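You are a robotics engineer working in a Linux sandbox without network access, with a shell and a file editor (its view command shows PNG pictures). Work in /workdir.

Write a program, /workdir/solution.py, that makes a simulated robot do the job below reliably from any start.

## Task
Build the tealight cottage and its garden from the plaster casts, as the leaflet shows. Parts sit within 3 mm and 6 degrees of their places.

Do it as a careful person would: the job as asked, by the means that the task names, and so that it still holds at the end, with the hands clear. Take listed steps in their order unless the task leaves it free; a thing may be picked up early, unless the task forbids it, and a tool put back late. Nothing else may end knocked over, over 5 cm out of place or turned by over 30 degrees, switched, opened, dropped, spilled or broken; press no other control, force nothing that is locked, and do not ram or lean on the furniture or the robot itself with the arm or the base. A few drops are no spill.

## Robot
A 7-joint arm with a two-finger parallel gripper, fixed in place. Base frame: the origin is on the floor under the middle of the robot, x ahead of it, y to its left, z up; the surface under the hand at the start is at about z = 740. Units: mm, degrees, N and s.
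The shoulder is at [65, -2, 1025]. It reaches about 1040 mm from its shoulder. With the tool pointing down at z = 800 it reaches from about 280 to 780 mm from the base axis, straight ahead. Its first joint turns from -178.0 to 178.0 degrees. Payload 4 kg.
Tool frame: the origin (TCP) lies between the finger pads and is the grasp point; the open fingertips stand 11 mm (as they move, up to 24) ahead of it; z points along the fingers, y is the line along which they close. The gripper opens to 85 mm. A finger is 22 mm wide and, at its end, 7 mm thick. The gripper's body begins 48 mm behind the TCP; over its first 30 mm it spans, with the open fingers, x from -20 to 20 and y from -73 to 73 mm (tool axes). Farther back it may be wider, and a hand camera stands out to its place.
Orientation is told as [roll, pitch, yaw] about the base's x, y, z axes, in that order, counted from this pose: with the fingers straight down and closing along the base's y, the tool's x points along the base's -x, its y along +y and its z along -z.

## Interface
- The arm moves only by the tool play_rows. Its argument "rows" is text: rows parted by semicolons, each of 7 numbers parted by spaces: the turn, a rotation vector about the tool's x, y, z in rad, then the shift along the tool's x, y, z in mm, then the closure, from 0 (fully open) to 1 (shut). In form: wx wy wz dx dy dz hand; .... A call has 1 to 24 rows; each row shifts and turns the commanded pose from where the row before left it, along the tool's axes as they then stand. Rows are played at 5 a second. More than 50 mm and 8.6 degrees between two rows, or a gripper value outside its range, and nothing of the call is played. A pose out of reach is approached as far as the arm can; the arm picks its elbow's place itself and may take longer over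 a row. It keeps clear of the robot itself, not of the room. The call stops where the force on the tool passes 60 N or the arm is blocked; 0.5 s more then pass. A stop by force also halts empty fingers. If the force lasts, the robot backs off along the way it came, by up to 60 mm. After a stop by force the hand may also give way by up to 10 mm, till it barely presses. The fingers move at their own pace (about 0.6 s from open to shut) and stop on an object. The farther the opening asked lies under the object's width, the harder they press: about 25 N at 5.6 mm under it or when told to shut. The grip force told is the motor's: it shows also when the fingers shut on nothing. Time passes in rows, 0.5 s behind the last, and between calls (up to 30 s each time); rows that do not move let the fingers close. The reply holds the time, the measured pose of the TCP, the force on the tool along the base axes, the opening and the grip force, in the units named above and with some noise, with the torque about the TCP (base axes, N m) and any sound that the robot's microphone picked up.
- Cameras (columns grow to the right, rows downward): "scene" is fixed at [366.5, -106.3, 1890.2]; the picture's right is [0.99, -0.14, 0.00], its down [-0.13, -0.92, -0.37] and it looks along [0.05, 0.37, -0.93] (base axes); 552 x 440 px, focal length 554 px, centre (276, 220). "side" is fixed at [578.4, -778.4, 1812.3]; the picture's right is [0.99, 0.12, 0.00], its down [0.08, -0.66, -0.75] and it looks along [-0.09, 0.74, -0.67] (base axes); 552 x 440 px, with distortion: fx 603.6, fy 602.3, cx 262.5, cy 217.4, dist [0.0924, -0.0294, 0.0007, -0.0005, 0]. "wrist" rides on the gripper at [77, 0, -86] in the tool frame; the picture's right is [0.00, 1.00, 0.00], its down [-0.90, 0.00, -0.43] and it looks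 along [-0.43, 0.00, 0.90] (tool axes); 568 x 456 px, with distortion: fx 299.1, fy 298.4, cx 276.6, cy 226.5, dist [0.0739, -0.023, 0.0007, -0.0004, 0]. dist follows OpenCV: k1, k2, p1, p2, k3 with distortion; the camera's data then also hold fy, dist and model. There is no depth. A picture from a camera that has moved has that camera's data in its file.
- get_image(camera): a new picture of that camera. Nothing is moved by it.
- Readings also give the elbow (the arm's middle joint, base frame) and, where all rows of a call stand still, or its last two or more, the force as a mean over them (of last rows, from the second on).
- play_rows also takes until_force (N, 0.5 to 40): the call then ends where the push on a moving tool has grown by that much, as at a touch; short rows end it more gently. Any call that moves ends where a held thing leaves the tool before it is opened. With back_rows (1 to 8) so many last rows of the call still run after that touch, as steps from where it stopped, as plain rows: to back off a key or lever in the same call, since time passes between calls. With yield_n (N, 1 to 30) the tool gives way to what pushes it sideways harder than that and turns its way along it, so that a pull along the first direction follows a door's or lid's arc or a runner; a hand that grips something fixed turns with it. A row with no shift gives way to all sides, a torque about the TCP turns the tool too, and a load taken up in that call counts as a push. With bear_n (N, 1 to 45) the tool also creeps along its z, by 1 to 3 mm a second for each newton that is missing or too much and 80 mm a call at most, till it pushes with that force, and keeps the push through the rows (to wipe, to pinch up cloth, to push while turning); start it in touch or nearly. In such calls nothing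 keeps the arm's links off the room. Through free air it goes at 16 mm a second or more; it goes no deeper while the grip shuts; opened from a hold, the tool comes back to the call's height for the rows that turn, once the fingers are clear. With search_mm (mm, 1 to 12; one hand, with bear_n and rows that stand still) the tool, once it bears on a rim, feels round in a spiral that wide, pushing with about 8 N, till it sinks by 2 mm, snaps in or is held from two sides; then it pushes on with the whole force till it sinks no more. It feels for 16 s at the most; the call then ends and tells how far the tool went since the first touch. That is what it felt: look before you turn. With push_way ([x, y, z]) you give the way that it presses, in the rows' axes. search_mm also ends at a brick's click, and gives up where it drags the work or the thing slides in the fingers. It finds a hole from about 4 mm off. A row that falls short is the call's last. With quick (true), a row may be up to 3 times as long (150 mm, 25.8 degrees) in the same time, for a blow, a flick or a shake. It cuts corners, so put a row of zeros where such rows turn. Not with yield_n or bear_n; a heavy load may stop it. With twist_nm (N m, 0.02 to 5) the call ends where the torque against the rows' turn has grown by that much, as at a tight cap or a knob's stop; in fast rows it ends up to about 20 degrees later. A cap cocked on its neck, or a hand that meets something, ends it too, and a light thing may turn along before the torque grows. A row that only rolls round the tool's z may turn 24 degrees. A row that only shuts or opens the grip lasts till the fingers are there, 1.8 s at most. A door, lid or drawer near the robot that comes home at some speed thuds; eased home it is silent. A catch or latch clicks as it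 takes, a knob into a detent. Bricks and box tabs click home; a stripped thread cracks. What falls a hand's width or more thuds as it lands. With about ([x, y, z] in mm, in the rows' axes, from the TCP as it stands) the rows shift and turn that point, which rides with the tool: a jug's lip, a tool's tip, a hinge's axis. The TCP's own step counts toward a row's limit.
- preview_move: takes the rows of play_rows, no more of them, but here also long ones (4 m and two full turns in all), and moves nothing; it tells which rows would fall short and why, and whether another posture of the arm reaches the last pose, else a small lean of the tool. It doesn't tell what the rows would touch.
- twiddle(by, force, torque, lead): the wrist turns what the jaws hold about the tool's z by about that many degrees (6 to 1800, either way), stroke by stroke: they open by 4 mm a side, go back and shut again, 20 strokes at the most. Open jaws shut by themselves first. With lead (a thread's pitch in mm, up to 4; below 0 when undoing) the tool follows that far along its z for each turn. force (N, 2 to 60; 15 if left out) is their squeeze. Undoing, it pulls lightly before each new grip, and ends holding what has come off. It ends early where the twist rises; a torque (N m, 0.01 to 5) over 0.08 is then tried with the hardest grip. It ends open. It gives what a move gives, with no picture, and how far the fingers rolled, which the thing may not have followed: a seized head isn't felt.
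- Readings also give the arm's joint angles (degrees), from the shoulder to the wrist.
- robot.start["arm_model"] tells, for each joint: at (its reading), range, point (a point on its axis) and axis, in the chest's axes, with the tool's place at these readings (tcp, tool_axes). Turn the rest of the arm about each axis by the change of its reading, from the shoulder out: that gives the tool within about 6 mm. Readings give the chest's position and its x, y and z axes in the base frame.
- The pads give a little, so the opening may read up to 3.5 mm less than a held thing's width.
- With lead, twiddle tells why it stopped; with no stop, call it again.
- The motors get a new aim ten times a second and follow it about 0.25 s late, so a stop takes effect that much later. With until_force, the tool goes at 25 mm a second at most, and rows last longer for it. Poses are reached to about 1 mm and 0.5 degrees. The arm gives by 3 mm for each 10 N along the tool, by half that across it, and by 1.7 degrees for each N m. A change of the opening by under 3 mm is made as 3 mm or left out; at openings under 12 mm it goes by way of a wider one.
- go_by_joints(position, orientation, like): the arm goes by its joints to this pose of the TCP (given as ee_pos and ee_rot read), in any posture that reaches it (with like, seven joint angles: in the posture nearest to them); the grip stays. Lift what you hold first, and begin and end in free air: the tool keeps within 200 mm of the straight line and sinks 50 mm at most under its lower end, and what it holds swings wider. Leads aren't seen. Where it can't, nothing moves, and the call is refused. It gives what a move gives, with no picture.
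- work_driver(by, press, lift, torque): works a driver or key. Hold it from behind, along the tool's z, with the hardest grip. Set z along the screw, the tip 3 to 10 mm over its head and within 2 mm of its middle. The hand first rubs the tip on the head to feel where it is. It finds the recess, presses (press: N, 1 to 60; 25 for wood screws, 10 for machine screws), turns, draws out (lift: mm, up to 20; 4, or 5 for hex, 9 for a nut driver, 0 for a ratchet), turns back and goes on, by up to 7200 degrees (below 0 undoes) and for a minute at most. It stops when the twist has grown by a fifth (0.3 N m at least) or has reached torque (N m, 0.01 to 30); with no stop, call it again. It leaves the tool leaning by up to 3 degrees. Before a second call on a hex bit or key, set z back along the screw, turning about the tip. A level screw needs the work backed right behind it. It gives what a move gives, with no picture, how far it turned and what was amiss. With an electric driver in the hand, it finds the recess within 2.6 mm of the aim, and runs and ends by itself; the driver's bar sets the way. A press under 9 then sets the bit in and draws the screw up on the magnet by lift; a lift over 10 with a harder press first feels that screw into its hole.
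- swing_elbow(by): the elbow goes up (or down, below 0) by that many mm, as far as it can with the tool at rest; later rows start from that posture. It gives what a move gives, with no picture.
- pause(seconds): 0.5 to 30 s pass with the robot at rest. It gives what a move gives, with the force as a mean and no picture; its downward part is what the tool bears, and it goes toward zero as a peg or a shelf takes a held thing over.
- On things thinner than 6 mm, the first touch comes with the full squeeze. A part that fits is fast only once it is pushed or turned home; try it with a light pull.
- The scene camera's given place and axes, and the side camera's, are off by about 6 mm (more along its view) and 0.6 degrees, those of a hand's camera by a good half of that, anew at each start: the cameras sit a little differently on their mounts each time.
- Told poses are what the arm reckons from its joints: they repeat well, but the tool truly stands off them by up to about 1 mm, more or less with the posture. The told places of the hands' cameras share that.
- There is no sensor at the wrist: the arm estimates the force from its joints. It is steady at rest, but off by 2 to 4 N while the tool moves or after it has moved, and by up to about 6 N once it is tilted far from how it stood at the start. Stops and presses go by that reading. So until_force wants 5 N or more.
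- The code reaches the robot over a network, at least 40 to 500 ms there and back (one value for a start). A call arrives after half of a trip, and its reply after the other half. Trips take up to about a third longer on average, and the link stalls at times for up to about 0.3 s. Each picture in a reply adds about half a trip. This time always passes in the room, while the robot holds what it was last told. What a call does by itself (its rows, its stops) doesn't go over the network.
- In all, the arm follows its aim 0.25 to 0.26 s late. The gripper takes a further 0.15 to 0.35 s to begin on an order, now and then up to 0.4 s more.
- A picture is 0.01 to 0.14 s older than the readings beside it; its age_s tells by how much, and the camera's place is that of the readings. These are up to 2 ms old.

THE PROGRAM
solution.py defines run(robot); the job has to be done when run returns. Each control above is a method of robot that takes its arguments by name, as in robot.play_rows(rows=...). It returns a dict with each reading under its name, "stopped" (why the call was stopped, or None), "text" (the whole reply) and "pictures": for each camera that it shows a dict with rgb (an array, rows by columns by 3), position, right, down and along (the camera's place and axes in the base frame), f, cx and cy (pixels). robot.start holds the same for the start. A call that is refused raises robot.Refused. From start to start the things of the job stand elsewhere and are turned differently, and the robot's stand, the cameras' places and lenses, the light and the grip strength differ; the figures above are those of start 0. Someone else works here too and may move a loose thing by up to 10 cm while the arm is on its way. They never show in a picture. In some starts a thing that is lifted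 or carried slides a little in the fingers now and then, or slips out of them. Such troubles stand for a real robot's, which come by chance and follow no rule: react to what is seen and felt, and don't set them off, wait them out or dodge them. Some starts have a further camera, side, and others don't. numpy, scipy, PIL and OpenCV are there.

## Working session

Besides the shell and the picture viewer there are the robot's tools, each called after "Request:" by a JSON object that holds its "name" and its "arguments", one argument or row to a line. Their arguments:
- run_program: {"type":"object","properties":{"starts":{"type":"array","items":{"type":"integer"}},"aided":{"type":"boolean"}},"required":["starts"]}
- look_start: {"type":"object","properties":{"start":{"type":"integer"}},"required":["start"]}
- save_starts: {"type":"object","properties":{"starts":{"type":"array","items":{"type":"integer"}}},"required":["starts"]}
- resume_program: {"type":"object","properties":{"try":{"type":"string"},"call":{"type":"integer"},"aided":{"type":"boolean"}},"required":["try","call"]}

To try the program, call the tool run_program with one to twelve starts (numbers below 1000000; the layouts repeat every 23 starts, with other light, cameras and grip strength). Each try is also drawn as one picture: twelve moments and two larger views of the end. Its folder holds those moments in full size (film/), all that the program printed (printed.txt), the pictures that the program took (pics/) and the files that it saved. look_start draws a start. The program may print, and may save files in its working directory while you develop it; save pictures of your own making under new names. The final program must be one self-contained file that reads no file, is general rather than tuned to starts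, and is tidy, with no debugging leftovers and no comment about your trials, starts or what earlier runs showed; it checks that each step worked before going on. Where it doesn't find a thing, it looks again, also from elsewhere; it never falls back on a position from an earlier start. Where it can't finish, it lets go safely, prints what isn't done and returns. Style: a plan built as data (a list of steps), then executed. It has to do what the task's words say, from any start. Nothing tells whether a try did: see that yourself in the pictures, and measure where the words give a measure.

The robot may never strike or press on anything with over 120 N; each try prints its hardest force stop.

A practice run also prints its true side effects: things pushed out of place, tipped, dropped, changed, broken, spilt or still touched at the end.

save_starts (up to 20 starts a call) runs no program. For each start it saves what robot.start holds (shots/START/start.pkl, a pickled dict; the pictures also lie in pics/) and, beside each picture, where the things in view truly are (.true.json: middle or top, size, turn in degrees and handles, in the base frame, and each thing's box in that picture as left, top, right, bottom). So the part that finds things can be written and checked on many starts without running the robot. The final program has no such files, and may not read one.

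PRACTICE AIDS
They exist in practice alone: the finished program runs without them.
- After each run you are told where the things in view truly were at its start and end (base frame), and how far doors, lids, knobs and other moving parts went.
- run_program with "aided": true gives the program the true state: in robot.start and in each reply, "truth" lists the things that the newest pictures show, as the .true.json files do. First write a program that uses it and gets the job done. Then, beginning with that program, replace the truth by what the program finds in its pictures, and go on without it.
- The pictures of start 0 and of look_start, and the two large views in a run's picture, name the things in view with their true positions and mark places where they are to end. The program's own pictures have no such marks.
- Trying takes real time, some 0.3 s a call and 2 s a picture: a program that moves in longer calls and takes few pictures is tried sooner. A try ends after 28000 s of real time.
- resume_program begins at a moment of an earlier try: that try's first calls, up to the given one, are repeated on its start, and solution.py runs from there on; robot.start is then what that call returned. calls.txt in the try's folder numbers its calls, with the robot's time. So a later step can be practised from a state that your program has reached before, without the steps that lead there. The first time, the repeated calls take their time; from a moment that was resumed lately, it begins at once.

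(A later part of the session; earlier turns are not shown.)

View /workdir/view/m0.png

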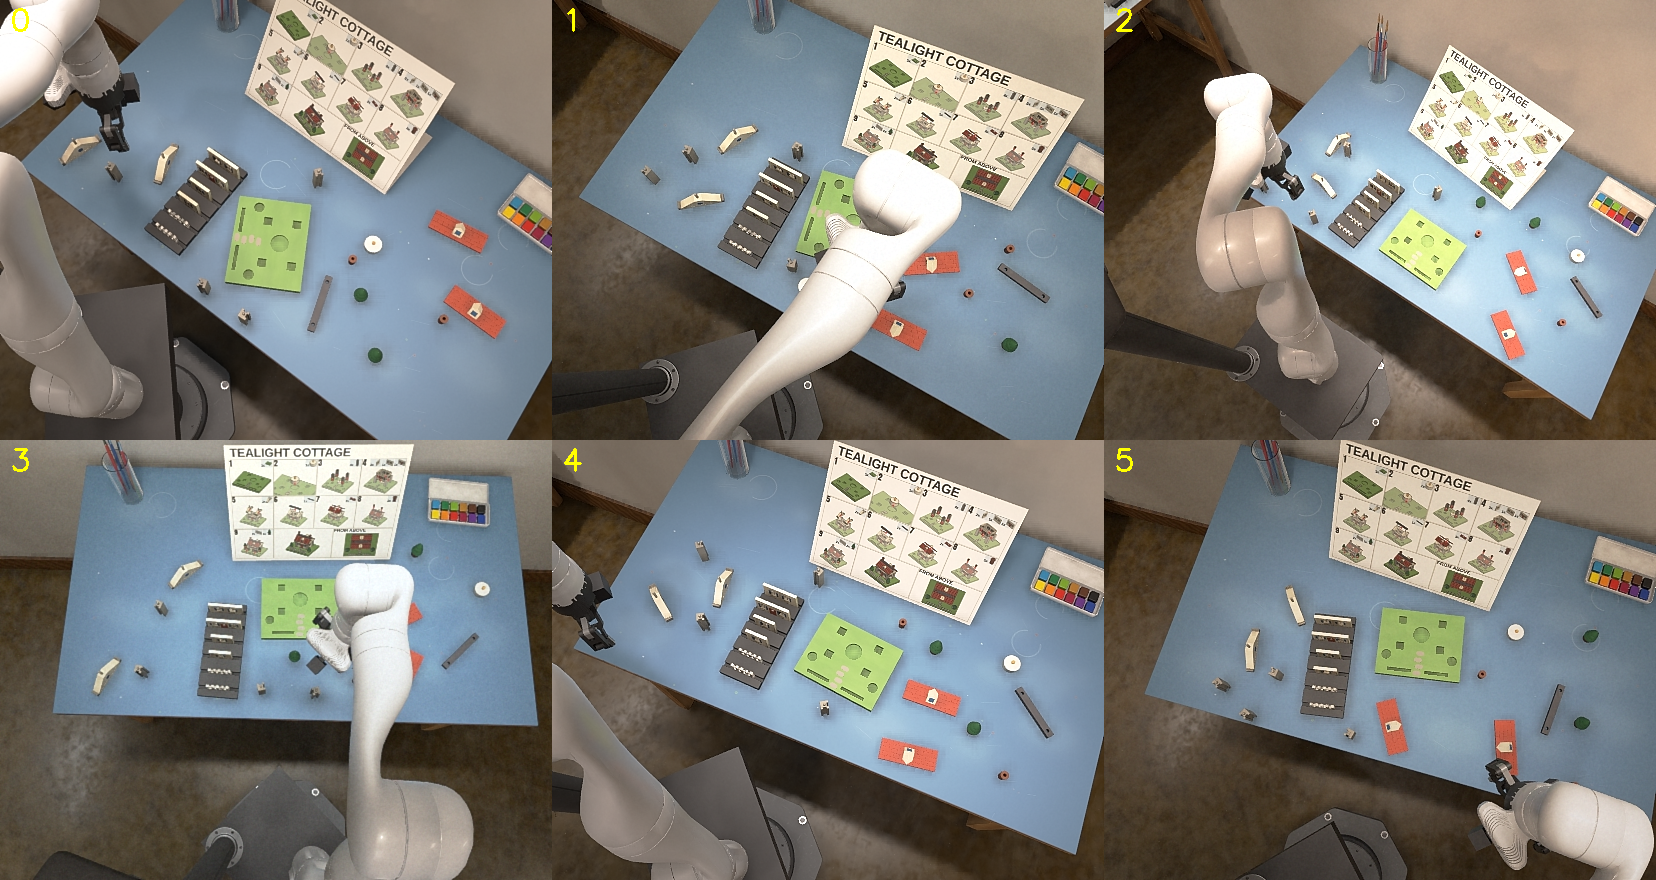

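View /workdir/view/m1.png

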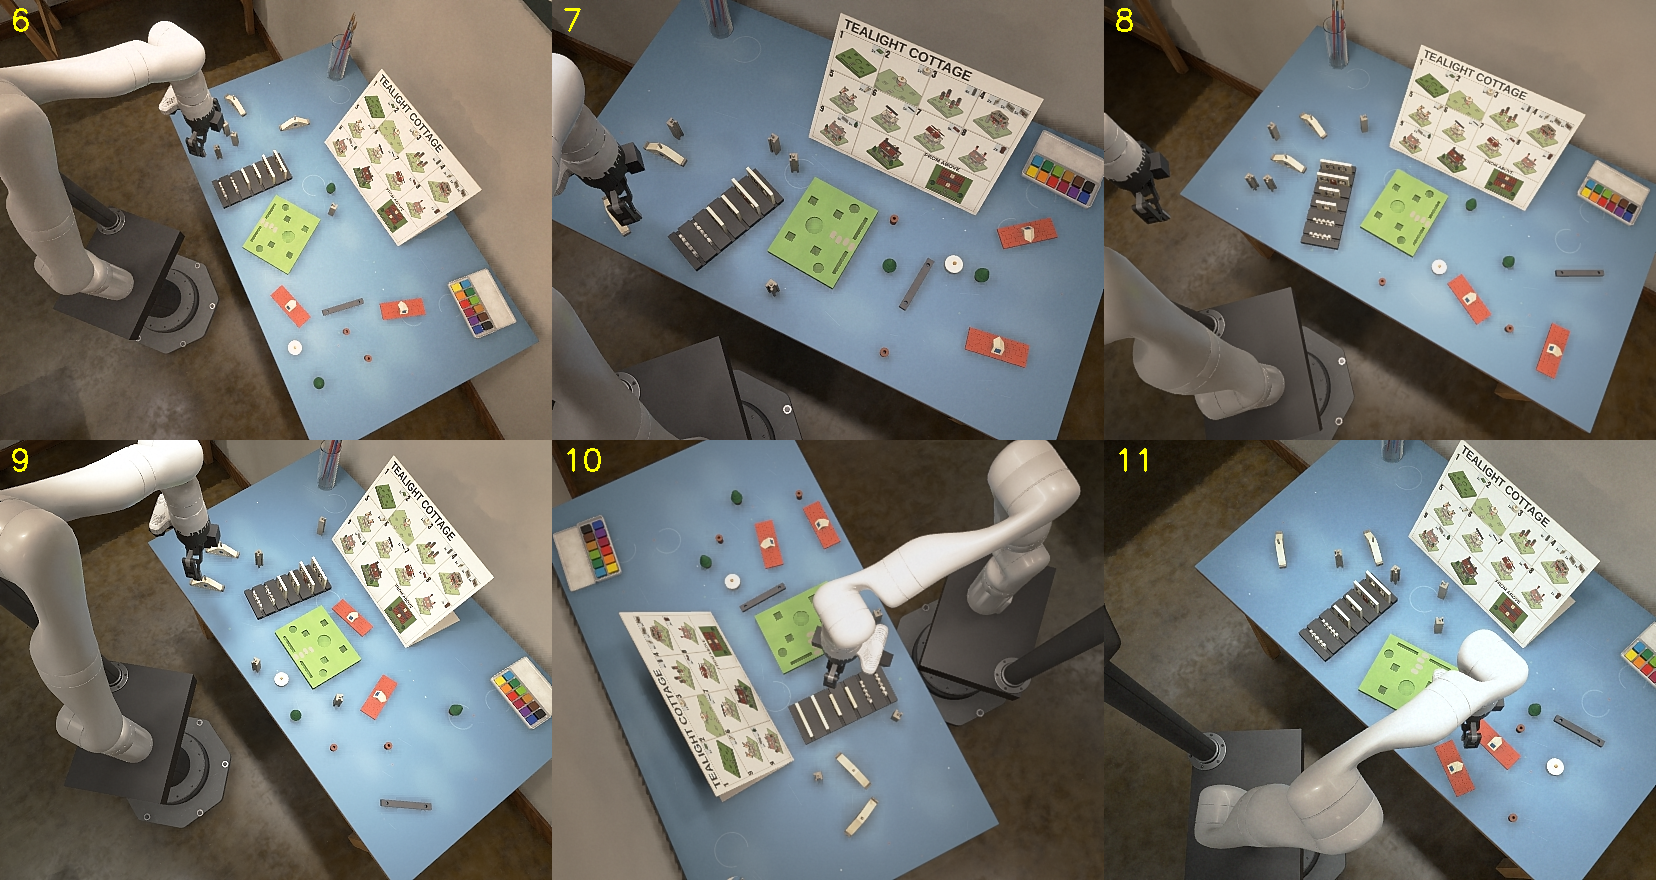

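View /workdir/view/m2.png

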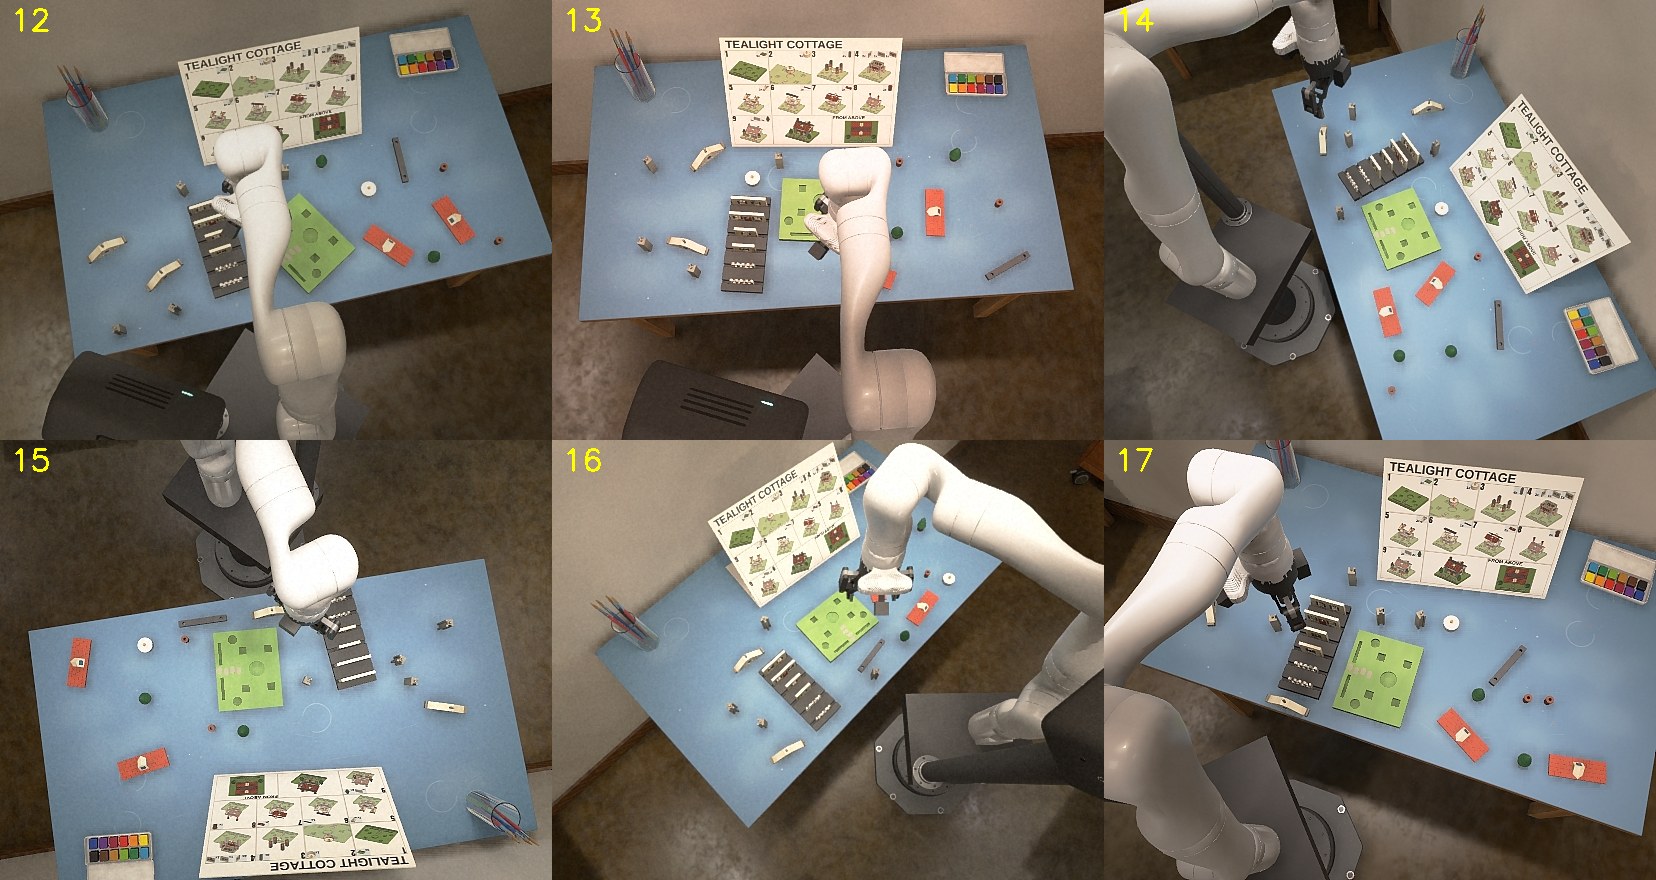

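View /workdir/view/m3.png

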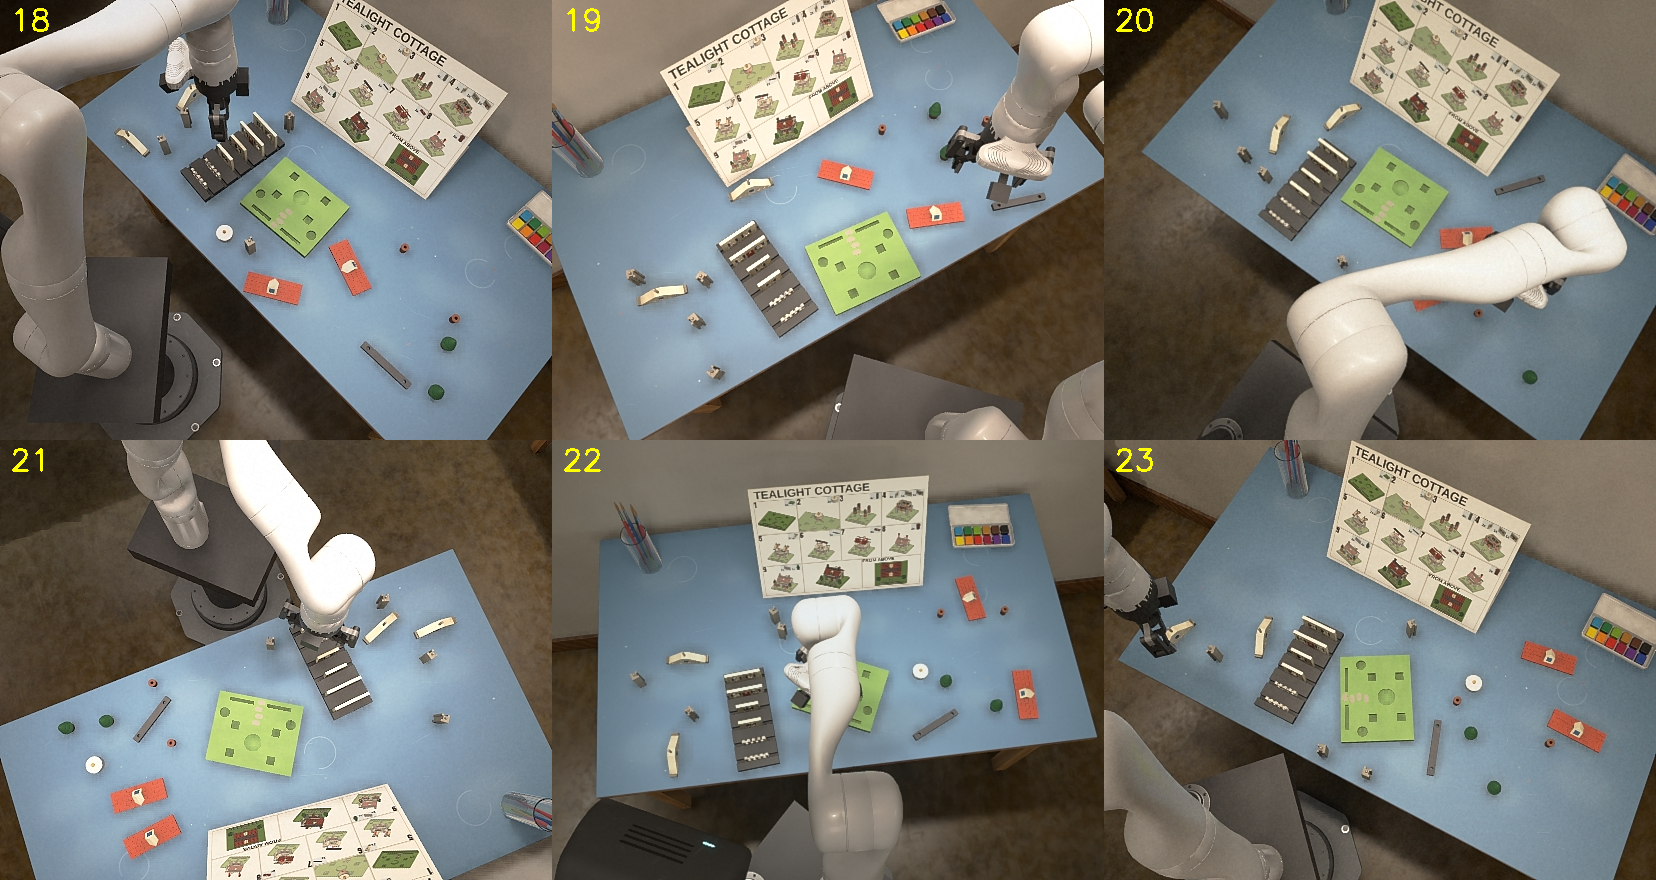

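```bash
cd /workdir; python3 -c "
import json,glob,collections,numpy as np
S=collections.defaultdict(list)
for i in range(40):
    seen={}
    for f in glob.glob(f'shots/{i}/pics/*.true.json'):
        for t in json.load(open(f))['things']:
            seen[(t['name'],tuple(t['centre']))]=t
    for t in seen.values(): S[t['name']].append(t)
    b=[t for t in seen.values() if t['name']=='garden base']
    w=[t for t in seen.values() if 'wall' in t['name'] or 'fence' in t['name']]
    print(i,len(seen),[(t['centre'],t['yaw']) for t in b],[(t['name'][:4],t['yaw']) for t in w], w[0]['centre'] if w else '')
for k,v in S.items():
    c=np.array([t['centre'] for t in v]); r=np.hypot(c[:,0]-60,c[:,1])
    print(k,len(v),set(tuple(t['size']) for t in v),set(tuple(t['foot_top_z']) for t in v),r.min(),r.max(),c.min(0),c.max(0), set(x for t in v for x in t))
"
```

```text
0 16 [([398.0, 271.0, 748.0], -106.0)] [('pick', -45.0), ('pick', -45.0), ('side', -45.0), ('side', -45.0), ('door', -45.0), ('wind', -45.0)] [180.0, 322.0, 764.0]
1 16 [([417.0, 394.0, 748.0], -124.0)] [('pick', -45.0), ('pick', -45.0), ('side', -45.0), ('side', -45.0), ('door', -45.0), ('wind', -45.0)] [180.0, 392.0, 764.0]
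2 16 [([481.0, -56.0, 748.0], -93.0)] [('pick', -95.0), ('pick', -95.0), ('side', -95.0), ('side', -95.0), ('door', -95.0), ('wind', -95.0)] [394.0, 159.0, 764.0]
3 16 [([476.0, 466.0, 748.0], -44.0)] [('pick', -48.0), ('pick', -48.0), ('side', -48.0), ('side', -48.0), ('door', -48.0), ('wind', -48.0)] [182.0, 455.0, 764.0]
4 16 [([465.0, 303.0, 748.0], -52.0)] [('pick', -47.0), ('pick', -47.0), ('side', -47.0), ('side', -47.0), ('door', -47.0), ('wind', -47.0)] [231.0, 370.0, 764.0]
5 16 [([544.0, 471.0, 748.0], -36.0)] [('pick', -36.0), ('pick', -36.0), ('side', -36.0), ('side', -36.0), ('door', -36.0), ('wind', -36.0)] [272.0, 455.0, 764.0]
6 16 [([467.0, 315.0, 748.0], -101.0)] [('pick', -45.0), ('pick', -45.0), ('side', -45.0), ('side', -45.0), ('door', -45.0), ('wind', -45.0)] [244.0, 381.0, 764.0]
7 16 [([440.0, 357.0, 748.0], 40.0)] [('pick', -68.0), ('pick', -68.0), ('side', -68.0), ('side', -68.0), ('door', -68.0), ('wind', -68.0)] [157.0, 416.0, 764.0]
8 16 [([502.0, 338.0, 748.0], 44.0)] [('pick', -26.0), ('pick', -26.0), ('side', -26.0), ('side', -26.0), ('door', -26.0), ('wind', -26.0)] [266.0, 322.0, 764.0]
9 16 [([494.0, 355.0, 748.0], -49.0)] [('pick', -55.0), ('pick', -55.0), ('side', -55.0), ('side', -55.0), ('door', -55.0), ('wind', -55.0)] [301.0, 463.0, 764.0]
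10 16 [([459.0, 218.0, 748.0], -134.0)] [('pick', -46.0), ('pick', -46.0), ('side', -46.0), ('side', -46.0), ('door', -46.0), ('wind', -46.0)] [241.0, 298.0, 764.0]
11 16 [([427.0, 324.0, 748.0], 149.0)] [('pick', -49.0), ('pick', -49.0), ('side', -49.0), ('side', -49.0), ('door', -49.0), ('wind', -49.0)] [204.0, 432.0, 764.0]
12 16 [([416.0, 208.0, 748.0], -104.0)] [('pick', -39.0), ('pick', -39.0), ('side', -39.0), ('side', -39.0), ('door', -39.0), ('wind', -39.0)] [235.0, 302.0, 764.0]
13 16 [([433.0, 443.0, 748.0], -51.0)] [('pick', -52.0), ('pick', -52.0), ('side', -52.0), ('side', -52.0), ('door', -52.0), ('wind', -52.0)] [169.0, 461.0, 764.0]
14 16 [([391.0, 327.0, 748.0], -43.0)] [('pick', -33.0), ('pick', -33.0), ('side', -33.0), ('side', -33.0), ('door', -33.0), ('wind', -33.0)] [207.0, 390.0, 764.0]
15 16 [([405.0, 330.0, 748.0], 41.0)] [('pick', -39.0), ('pick', -39.0), ('side', -39.0), ('side', -39.0), ('door', -39.0), ('wind', -39.0)] [134.0, 406.0, 764.0]
16 16 [([387.0, 411.0, 748.0], -49.0)] [('pick', -46.0), ('pick', -46.0), ('side', -46.0), ('side', -46.0), ('door', -46.0), ('wind', -46.0)] [108.0, 457.0, 764.0]
17 16 [([452.0, 225.0, 748.0], -133.0)] [('pick', -43.0), ('pick', -43.0), ('side', -43.0), ('side', -43.0), ('door', -43.0), ('wind', -43.0)] [282.0, 289.0, 764.0]
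18 16 [([451.0, 343.0, 748.0], -41.0)] [('pick', -50.0), ('pick', -50.0), ('side', -50.0), ('side', -50.0), ('door', -50.0), ('wind', -50.0)] [226.0, 403.0, 764.0]
19 16 [([353.0, 249.0, 748.0], 130.0)] [('pick', -38.0), ('pick', -38.0), ('side', -38.0), ('side', -38.0), ('door', -38.0), ('wind', -38.0)] [204.0, 359.0, 764.0]
20 16 [([594.0, 180.0, 748.0], -89.0)] [('pick', -92.0), ('pick', -92.0), ('side', -92.0), ('side', -92.0), ('door', -92.0), ('wind', -92.0)] [390.0, 363.0, 764.0]
21 16 [([455.0, 351.0, 748.0], -78.0)] [('pick', -41.0), ('pick', -41.0), ('side', -41.0), ('side', -41.0), ('door', -41.0), ('wind', -41.0)] [172.0, 376.0, 764.0]
22 16 [([441.0, 295.0, 748.0], -70.0)] [('pick', -40.0), ('pick', -40.0), ('side', -40.0), ('side', -40.0), ('door', -40.0), ('wind', -40.0)] [184.0, 346.0, 764.0]
23 16 [([398.0, 271.0, 748.0], -106.0)] [('pick', -45.0), ('pick', -45.0), ('side', -45.0), ('side', -45.0), ('door', -45.0), ('wind', -45.0)] [180.0, 322.0, 764.0]
24 16 [([417.0, 394.0, 748.0], -124.0)] [('pick', -45.0), ('pick', -45.0), ('side', -45.0), ('side', -45.0), ('door', -45.0), ('wind', -45.0)] [180.0, 392.0, 764.0]
25 16 [([481.0, -57.0, 748.0], -93.0)] [('pick', -95.0), ('pick', -95.0), ('side', -95.0), ('side', -95.0), ('door', -95.0), ('wind', -95.0)] [394.0, 159.0, 764.0]
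26 16 [([476.0, 466.0, 748.0], -44.0)] [('pick', -48.0), ('pick', -48.0), ('side', -48.0), ('side', -48.0), ('door', -48.0), ('wind', -48.0)] [182.0, 455.0, 764.0]
27 16 [([465.0, 303.0, 748.0], -52.0)] [('pick', -47.0), ('pick', -47.0), ('side', -47.0), ('side', -47.0), ('door', -47.0), ('wind', -47.0)] [231.0, 370.0, 764.0]
28 16 [([544.0, 471.0, 748.0], -36.0)] [('pick', -36.0), ('pick', -36.0), ('side', -36.0), ('side', -36.0), ('door', -36.0), ('wind', -36.0)] [272.0, 455.0, 764.0]
29 16 [([467.0, 315.0, 748.0], -101.0)] [('pick', -45.0), ('pick', -45.0), ('side', -45.0), ('side', -45.0), ('door', -45.0), ('wind', -45.0)] [244.0, 381.0, 764.0]
30 16 [([440.0, 356.0, 748.0], 40.0)] [('pick', -68.0), ('pick', -68.0), ('side', -68.0), ('side', -68.0), ('door', -68.0), ('wind', -68.0)] [157.0, 416.0, 764.0]
31 16 [([502.0, 338.0, 748.0], 44.0)] [('pick', -26.0), ('pick', -26.0), ('side', -26.0), ('side', -26.0), ('door', -26.0), ('wind', -26.0)] [266.0, 322.0, 764.0]
32 16 [([494.0, 355.0, 748.0], -49.0)] [('pick', -55.0), ('pick', -55.0), ('side', -55.0), ('side', -55.0), ('door', -55.0), ('wind', -55.0)] [301.0, 463.0, 764.0]
33 16 [([459.0, 218.0, 748.0], -134.0)] [('pick', -46.0), ('pick', -46.0), ('side', -46.0), ('side', -46.0), ('door', -46.0), ('wind', -46.0)] [240.0, 298.0, 764.0]
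34 16 [([427.0, 324.0, 748.0], 149.0)] [('pick', -49.0), ('pick', -49.0), ('side', -49.0), ('side', -49.0), ('door', -49.0), ('wind', -49.0)] [204.0, 432.0, 764.0]
35 16 [([416.0, 208.0, 748.0], -104.0)] [('pick', -39.0), ('pick', -39.0), ('side', -39.0), ('side', -39.0), ('door', -39.0), ('wind', -39.0)] [235.0, 302.0, 764.0]
36 16 [([433.0, 443.0, 748.0], -51.0)] [('pick', -52.0), ('pick', -52.0), ('side', -52.0), ('side', -52.0), ('door', -52.0), ('wind', -52.0)] [169.0, 461.0, 764.0]
37 16 [([391.0, 327.0, 748.0], -43.0)] [('pick', -33.0), ('pick', -33.0), ('side', -33.0), ('side', -33.0), ('door', -33.0), ('wind', -33.0)] [207.0, 390.0, 764.0]
38 16 [([404.0, 330.0, 748.0], 41.0)] [('pick', -39.0), ('pick', -39.0), ('side', -39.0), ('side', -39.0), ('door', -39.0), ('wind', -39.0)] [134.0, 406.0, 764.0]
39 16 [([387.0, 411.0, 748.0], -49.0)] [('pick', -46.0), ('pick', -46.0), ('side', -46.0), ('side', -46.0), ('door', -46.0), ('wind', -46.0)] [108.0, 457.0, 764.0]
garden base 40 {(200.0, 162.0, 16.0)} {(740.0, 756.0)} 384.5126785946076 675.3495391277023 [353. -57. 748.] [594. 471. 748.] {'yaw', 'box', 'centre', 'tilt', 'size', 'name', 'foot_top_z'}
battery tealight 40 {(38.0, 38.0, 34.0)} {(740.0, 774.0)} 356.092684564005 816.2015682415711 [ 291. -441.  757.] [857. 630. 757.] {'yaw', 'box', 'centre', 'tilt', 'size', 'name', 'foot_top_z'}
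corner post 160 {(18.0, 18.0, 72.0)} {(740.0, 812.0)} 267.2901045680517 859.7906721987625 [  0.  -3. 776.] [647. 842. 776.] {'yaw', 'box', 'centre', 'tilt', 'size', 'name', 'foot_top_z'}
picket fence 80 {(56.0, 7.0, 32.0)} {(748.0, 780.0)} 343.6335257218073 557.9175566335944 [108. 155. 764.] [434. 487. 764.] {'yaw', 'box', 'centre', 'tilt', 'size', 'name', 'foot_top_z'}
side wall 80 {(53.0, 7.0, 56.0)} {(748.0, 803.0)} 417.388308413161 630.8288198869801 [165. 148. 776.] [514. 552. 776.] {'yaw', 'box', 'centre', 'tilt', 'size', 'name', 'foot_top_z'}
door wall 40 {(85.0, 7.0, 56.0)} {(748.0, 803.0)} 493.4713770828051 668.1384587044814 [222. 144. 776.] [554. 584. 776.] {'yaw', 'box', 'centre', 'tilt', 'size', 'name', 'foot_top_z'}
window wall 40 {(85.0, 7.0, 56.0)} {(748.0, 803.0)} 531.989661553681 705.7683756020809 [250. 140. 776.] [594. 617. 776.] {'yaw', 'box', 'centre', 'tilt', 'size', 'name', 'foot_top_z'}
cottage gable 40 {(18.0, 106.0, 59.0)} {(740.0, 799.0)} 311.46428366668306 788.5080849300151 [ -9. 259. 770.] [689. 743. 770.] {'yaw', 'box', 'centre', 'tilt', 'size', 'name', 'foot_top_z'}
roof slab 40 {(124.0, 46.0, 27.0)} {(740.0, 767.0)} 370.54824247323046 743.5065567969122 [ 395. -376.  754.] [801. 338. 754.] {'yaw', 'box', 'centre', 'tilt', 'size', 'name', 'foot_top_z'}
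chimney pot 40 {(18.0, 18.0, 24.0)} {(740.0, 764.0)} 392.86766219682676 810.4696169505678 [ 436. -190.  752.] [865. 329. 752.] {'yaw', 'box', 'centre', 'tilt', 'size', 'name', 'foot_top_z'}
potted fir 40 {(30.0, 30.0, 59.0)} {(740.0, 799.0)} 347.2002304146701 891.462281871757 [ 338. -293.  769.] [904. 383. 769.] {'yaw', 'box', 'centre', 'tilt', 'size', 'name', 'foot_top_z'}
```

```bash
cd /workdir; cat > dev/geo.py <<'E'
import numpy as np, cv2, pickle, json
def ray(cam,uv):
    uv=np.atleast_2d(np.array(uv,float))
    K=np.array([[cam['f'],0,cam['cx']],[0,cam.get('fy',cam['f']),cam['cy']],[0,0,1]])
    d=np.array(cam.get('dist',np.zeros(5)),float)
    n=cv2.undistortPoints(uv.reshape(-1,1,2),K,d).reshape(-1,2)
    r=n[:,:1]*np.array(cam['right'])+n[:,1:]*np.array(cam['down'])+np.array(cam['along'])
    return r/np.linalg.norm(r,axis=1,keepdims=True)
def onz(cam,uv,z):
    r=ray(cam,uv); p=np.array(cam['position'])
    return p+r*((z-p[2])/r[:,2:])
def tri(obs):
    A=np.zeros((3,3));b=np.zeros(3)
    for cam,uv in obs:
        r=ray(cam,uv)[0];M=np.eye(3)-np.outer(r,r);A+=M;b+=M@np.array(cam['position'])
    return np.linalg.solve(A,b)
E
python3 -c "
import sys;sys.path.insert(0,'dev')
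from geo import *
s=pickle.load(open('shots/0/start.pkl','rb'));P=s['pictures']
print(onz(P['scene'],[(246,95),(385,193)],740))
print(onz(P['side'],[(267,170),(352,240)],740))
print(tri([(P['scene'],(455,83)),(P['side'],(410,135))]))
print(tri([(P['scene'],(246,95)),(P['side'],(267,170))]))
print(tri([(P['scene'],(385,193)),(P['side'],(352,240))]))
"
```

```text
[[400.30707644 687.45517114 740.        ]
 [684.07198805 381.58591766 740.        ]]
[[420.20736799 623.10884436 740.        ]
 [670.09079435 355.88513795 740.        ]]
[789.29454939 482.29239537 990.62654494]
[404.04633754 760.45211999 634.63309757]
[681.11658997 387.74610131 715.8392458 ]
```

```bash
cd /workdir; cat > dev/mv.py <<'E'
import numpy as np, cv2, pickle
from scipy.spatial.transform import Rotation as Rot
R0=np.diag([-1.,1,-1])
def R_of(rpy): return Rot.from_euler('xyz',rpy,degrees=True).as_matrix()@R0
def rpy_of(R): return Rot.from_matrix(R@R0).as_euler('xyz',degrees=True)
CAM_P=np.array([77.,0,-86])
CAM_R=np.array([[0,1,0],[-0.903,0,-0.429],[-0.429,0,0.903]]).T
def look_pose(target,az,tilt,dist):
    """camera looks at target, heading az, tilt from straight down"""
    a=np.radians(az);t=np.radians(tilt)
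    along=np.array([np.cos(a)*np.sin(t),np.sin(a)*np.sin(t),-np.cos(t)])
    right=np.array([-np.sin(a),np.cos(a),0])
    down=np.cross(along,right)
    Rc=np.array([right,down,along]).T
    R=Rc@np.linalg.inv(CAM_R)
    R=Rot.from_matrix(R).as_matrix()
    p=np.array(target)-along*dist-R@CAM_P
    return p,R
E
cat > solution.py <<'E'
import sys;sys.path.insert(0,'/workdir/dev')
import numpy as np, cv2, pickle
from scipy.spatial.transform import Rotation as Rot
R0=np.diag([-1.,1,-1])
def R_of(rpy): return Rot.from_euler('xyz',rpy,degrees=True).as_matrix()@R0
def rpy_of(R): return Rot.from_matrix(R@R0).as_euler('xyz',degrees=True)
CAM_P=np.array([77.,0,-86])
CAM_R=np.array([[0,1,0],[-0.903,0,-0.429],[-0.429,0,0.903]]).T
def look_pose(target,az,tilt,dist):
    a=np.radians(az);t=np.radians(tilt)
    along=np.array([np.cos(a)*np.sin(t),np.sin(a)*np.sin(t),-np.cos(t)])
    right=np.array([-np.sin(a),np.cos(a),0])
    down=np.cross(along,right)
    Rc=np.array([right,down,along]).T
    R=Rc@np.linalg.inv(CAM_R)
    R=Rot.from_matrix(R).as_matrix()
    p=np.array(target)-along*dist-R@CAM_P
    return p,R
def run(robot):
    import os
    print(os.getcwd(), os.listdir('.'))
    c=np.array([595,585,865.]);u=np.array([0.68,-0.73,0]);v=np.array([0.365,0.34,0.866])
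    for dv in (95,20,-55):
        for du in (-150,-50,50,150):
            p,R=look_pose(c+du*u+dv*v+v*40,43,58,175)
            try:
                r=robot.go_by_joints(position=p.tolist(),orientation=rpy_of(R).tolist())
                print(r['text'])
                r=robot.get_image(camera='wrist')
            except robot.Refused as e: print('refused',e)
    print(r.keys(),r['text'])
E
```

```text
(no output)
```

Request:
{"name": "run_program", "arguments": {
  "starts": [0]
}}

```text
start 0: the program ran to its end; ended at 22 s after 23 calls; force stops 0; side effects: none; picture: runs/003_start0/film.png
truly, at the start (base frame, mm): garden base middle [398.0, 271.0, 748.0], turned -106.0 degrees; battery tealight middle [620.0, 233.0, 757.0], turned -88.0 degrees; corner post middle [326.0, 112.0, 776.0], turned -40.0 degrees; corner post middle [250.0, 188.0, 776.0], turned 152.0 degrees; corner post middle [526.0, 398.0, 776.0], turned -84.0 degrees; corner post middle [74.0, 480.0, 776.0], turned 148.0 degrees; picket fence middle [180.0, 322.0, 764.0], turned -45.0 degrees; picket fence middle [209.0, 350.0, 764.0], turned -45.0 degrees; side wall middle [237.0, 378.0, 776.0], turned -45.0 degrees; side wall middle [265.0, 407.0, 776.0], turned -45.0 degrees; door wall middle [293.0, 435.0, 776.0], turned -45.0 degrees; window wall middle [322.0, 463.0, 776.0], turned -45.0 degrees; cottage gable middle [-9.0, 564.0, 770.0], turned -60.0 degrees; roof slab middle [801.0, 61.0, 754.0], turned -47.0 degrees; chimney pot middle [569.0, 205.0, 752.0], turned -111.0 degrees; potted fir middle [576.0, 1.0, 769.0], turned -29.0 degrees
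truly, at the end (base frame, mm): garden base middle [398.0, 271.0, 748.0], turned -106.0 degrees; battery tealight middle [620.0, 233.0, 757.0], turned -88.0 degrees; corner post middle [326.0, 112.0, 776.0], turned -40.0 degrees; corner post middle [250.0, 188.0, 776.0], turned 152.0 degrees; corner post middle [526.0, 398.0, 776.0], turned -84.0 degrees; corner post middle [74.0, 480.0, 776.0], turned 148.0 degrees; picket fence middle [180.0, 322.0, 764.0], turned -45.0 degrees; picket fence middle [209.0, 350.0, 764.0], turned -45.0 degrees; side wall middle [237.0, 378.0, 776.0], turned -45.0 degrees; side wall middle [265.0, 407.0, 776.0], turned -45.0 degrees; door wall middle [293.0, 435.0, 776.0], turned -45.0 degrees; window wall middle [322.0, 463.0, 776.0], turned -45.0 degrees; cottage gable middle [-9.0, 564.0, 770.0], turned -60.0 degrees; roof slab middle [801.0, 61.0, 754.0], turned -47.0 degrees; chimney pot middle [569.0, 205.0, 752.0], turned -111.0 degrees; potted fir middle [576.0, 1.0, 769.0], turned -29.0 degrees
1]
ee_rot: [0.2, -32.5, 43.1]
ft_force: [0.6, 1.9, -0.5]
ft_torque: [-0.22, -0.04, -0.03]
opening: 85.2
finger_force: 0.0
joint angles: [36.8, 56.4, -47.9, 50.7, 56.2, 57.4, 145.2]
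elbow: [342.9, 202.1, 1262.0]
chest position: [0.1, 0.1, 1024.8]
chest axes: [[1.0, -0.0001, 0.0], [0.0001, 1.0, 0.0], [0.0, 0.0, 1.0]]
clock: 12.8
ee_pos: [623.5, 543.6, 978.6]
ee_rot: [0.0, -32.5, 43.2]
ft_force: [0.6, 2.1, 0.7]
ft_torque: [-0.35, 0.05, -0.21]
opening: 85.2
finger_force: 0.0
joint angles: [22.9, 60.7, -65.3, 53.8, 68.5, 61.1, 148.9]
elbow: [399.1, 132.9, 1235.9]
chest position: [0.1, 0.1, 1024.8]
chest axes: [[1.0, -0.0001, 0.0], [0.0001, 1.0, 0.0], [0.0, 0.0, 1.0]]
clock: 14.4
ee_pos: [691.8, 470.3, 978.5]
ee_rot: [0.0, -32.6, 43.2]
ft_force: [-0.8, 2.2, 0.2]
ft_torque: [-0.34, 0.06, -0.16]
opening: 85.2
finger_force: 0.1
joint angles: [12.8, 66.8, -80.0, 51.9, 77.7, 66.4, 157.3]
elbow: [436.8, 75.1, 1197.0]
chest position: [0.1, 0.1, 1024.8]
chest axes: [[1.0, -0.0001, 0.0], [0.0001, 1.0, 0.0], [0.0, 0.0, 1.0]]
clock: 17.0
ee_pos: [460.1, 664.1, 913.8]
ee_rot: [0.1, -32.5, 43.1]
ft_force: [0.6, 1.4, 1.2]
ft_torque: [-0.02, -0.15, -0.07]
opening: 85.2
finger_force: 0.1
joint angles: [46.2, 57.0, -41.6, 60.2, 61.6, 51.1, 127.6]
elbow: [307.8, 248.0, 1258.1]
chest position: [0.1, 0.1, 1024.8]
chest axes: [[1.0, 0.0001, 0.0], [-0.0001, 1.0, 0.0], [0.0, 0.0, 1.0]]
clock: 18.5
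ee_pos: [528.5, 591.2, 914.2]
ee_rot: [0.3, -32.7, 43.0]
ft_force: [0.7, 2.3, 1.4]
ft_torque: [-0.41, 0.22, -0.15]
opening: 85.2
finger_force: 0.2
joint angles: [35.6, 53.1, -39.7, 68.2, 57.2, 43.5, 134.4]
elbow: [336.0, 188.8, 1281.0]
chest position: [0.1, 0.1, 1024.8]
chest axes: [[1.0, -0.0001, 0.0], [0.0001, 1.0, 0.0], [0.0, 0.0, 1.0]]
clock: 20.0
ee_pos: [595.7, 517.6, 913.3]
ee_rot: [0.1, -32.6, 43.0]
ft_force: [-0.8, 1.2, 1.1]
ft_torque: [-0.33, -0.03, -0.17]
opening: 85.2
finger_force: 0.0
joint angles: [22.7, 53.9, -46.2, 71.1, 58.9, 42.3, 141.9]
elbow: [374.2, 124.0, 1275.9]
chest position: [0.1, 0.1, 1024.8]
chest axes: [[1.0, -0.0001, 0.0], [0.0001, 1.0, 0.0], [0.0, 0.0, 1.0]]
clock: 21.7
ee_pos: [664.7, 444.6, 914.1]
ee_rot: [0.3, -32.3, 43.0]
ft_force: [0.4, 1.2, 0.6]
ft_torque: [-0.36, 0.06, -0.17]
opening: 85.2
finger_force: 0.0
joint angles: [8.0, 62.6, -65.8, 68.4, 71.3, 51.3, 149.0]
elbow: [428.8, 41.9, 1223.2]
chest position: [0.1, 0.1, 1024.8]
chest axes: [[1.0, -0.0001, 0.0], [0.0001, 1.0, 0.0], [0.0, 0.0, 1.0]]
dict_keys(['stopped', 'text', 'taken', 'pictures']) taken
```

```bash
cd /workdir; ls -R runs/003_start0 | head -70; head -5 runs/003_start0/printed.txt; cat runs/003_start0/calls.txt | head; grep refused runs/003_start0/printed.txt; cat runs/003_start0/pics/*002*.json
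```

```text
runs/003_start0:
calls.txt
film
film.png
pics
printed.txt
solution.py

runs/003_start0/film:
00_0s.png
01_0s.png
02_5s.png
03_5s.png
04_5s.png
05_11s.png
06_11s.png
07_17s.png
08_17s.png
09_17s.png
10_22s.png
11_22s.png

runs/003_start0/pics:
000_scene.json
000_scene.png
000_side.json
000_side.png
000_wrist.json
000_wrist.png
003_wrist.json
003_wrist.png
006_wrist.json
006_wrist.png
008_wrist.json
008_wrist.png
010_wrist.json
010_wrist.png
013_wrist.json
013_wrist.png
015_wrist.json
015_wrist.png
017_wrist.json
017_wrist.png
020_wrist.json
020_wrist.png
022_wrist.json
022_wrist.png
024_wrist.json
024_wrist.png
026_wrist.json
026_wrist.png
/workdir/runs/003_start0 ['.link', 'solution.py', 'printed.txt', 'pics']
refused it found no way there; nothing moved
clock: 3.8
ee_pos: [583.5, 641.5, 1043.4]
ee_rot: [0.1, -32.7, 43.1]
1 3.8 s go_by_joints
2 3.8 s get_image
3 5.2 s go_by_joints
4 5.2 s get_image
5 6.9 s go_by_joints
6 7.0 s get_image
7 9.4 s go_by_joints
8 9.5 s get_image
9 11.0 s go_by_joints
10 11.1 s get_image
refused it found no way there; nothing movedcat: 'runs/003_start0/pics/*002*.json': No such file or directory
```

```bash
cd /workdir; cat > dev/mont.py <<'E'
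import sys,cv2,numpy as np,os
out=sys.argv[1];n=int(sys.argv[2]);sc=float(sys.argv[3]);fs=sys.argv[4:]
ims=[]
for f in fs:
    im=cv2.imread(f); im=cv2.resize(im,None,fx=sc,fy=sc,interpolation=cv2.INTER_CUBIC if sc>1 else cv2.INTER_AREA)
    cv2.putText(im,os.path.basename(f)[:-4],(5,18),0,0.55,(0,255,255),2); ims.append(im)
h=max(i.shape[0] for i in ims);w=max(i.shape[1] for i in ims)
ims=[cv2.copyMakeBorder(i,0,h-i.shape[0],0,w-i.shape[1],0) for i in ims]
while len(ims)%n: ims.append(np.zeros_like(ims[0]))
cv2.imwrite(out,np.vstack([np.hstack(ims[i:i+n]) for i in range(0,len(ims),n)]))
E
python3 dev/mont.py view/a.png 3 1 runs/003_start0/pics/0{03,06,10,13,22,24}_wrist.png
```

```text
(no output)
```

View /workdir/view/a.png

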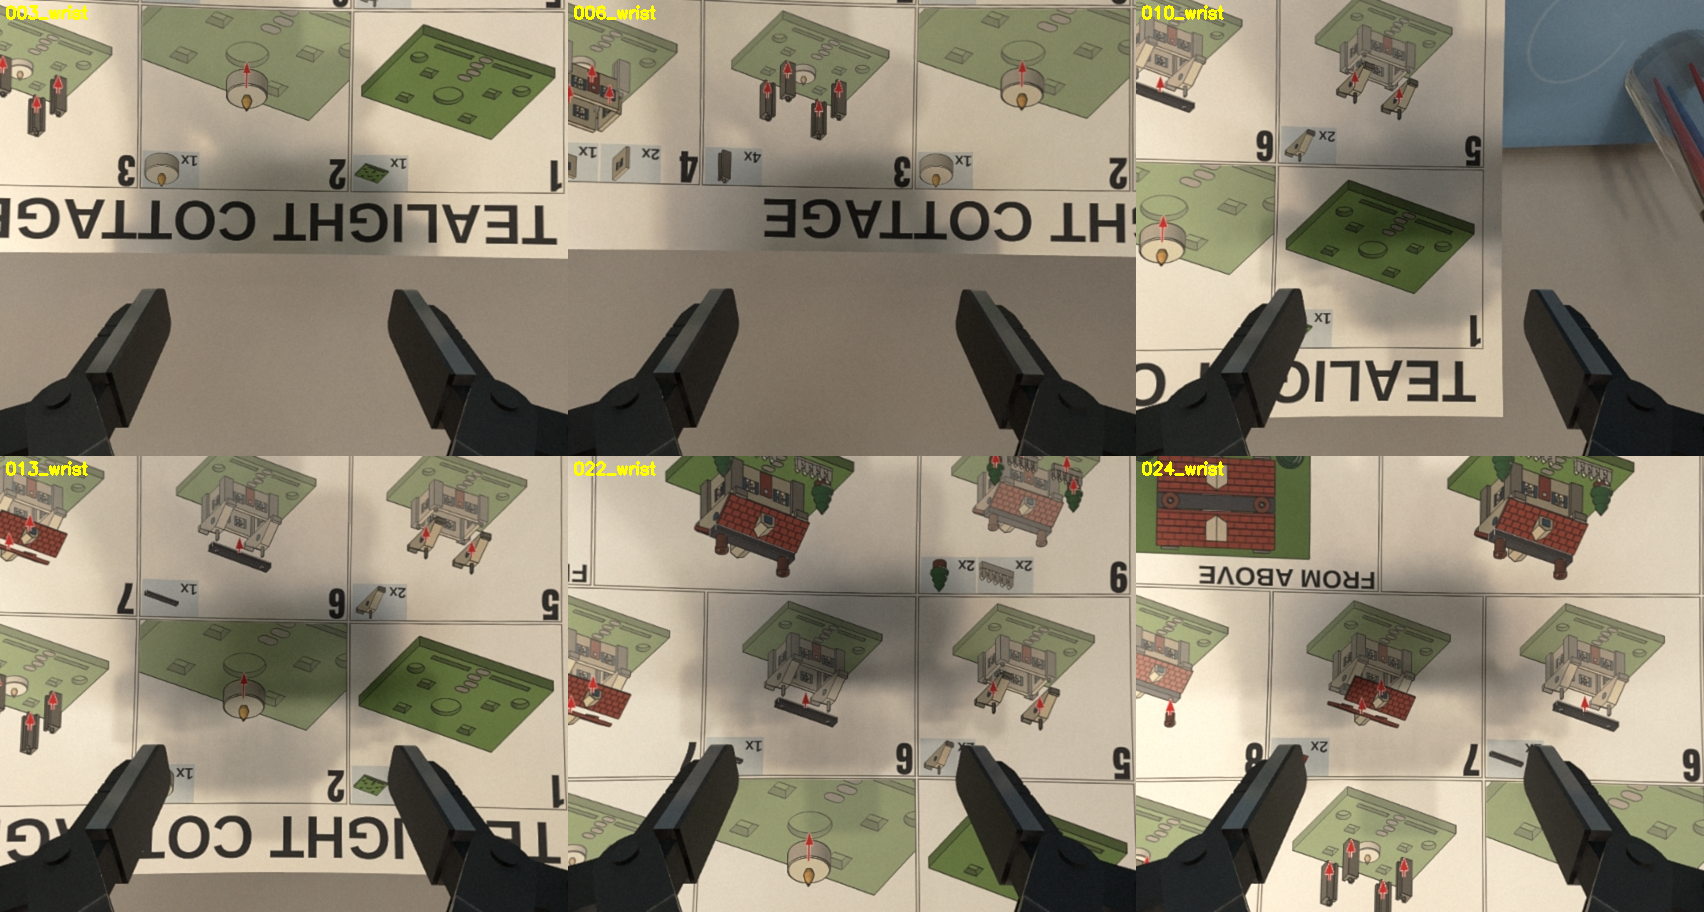

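```bash
cd /workdir; python3 -c "
import cv2,numpy as np
L=[]
for n in ('006','008','026','024'):
    im=cv2.imread(f'runs/003_start0/pics/{n}_wrist.png')[:290][::-1,::-1]
    im=np.clip((im/255.)**0.7*255,0,255).astype('uint8')
    L.append(cv2.resize(im,None,fx=1.6,fy=1.6,interpolation=cv2.INTER_CUBIC))
cv2.imwrite('view/a.png',np.vstack([np.hstack(L[:2]),np.hstack(L[2:])]))
"
```

```text
(no output)
```

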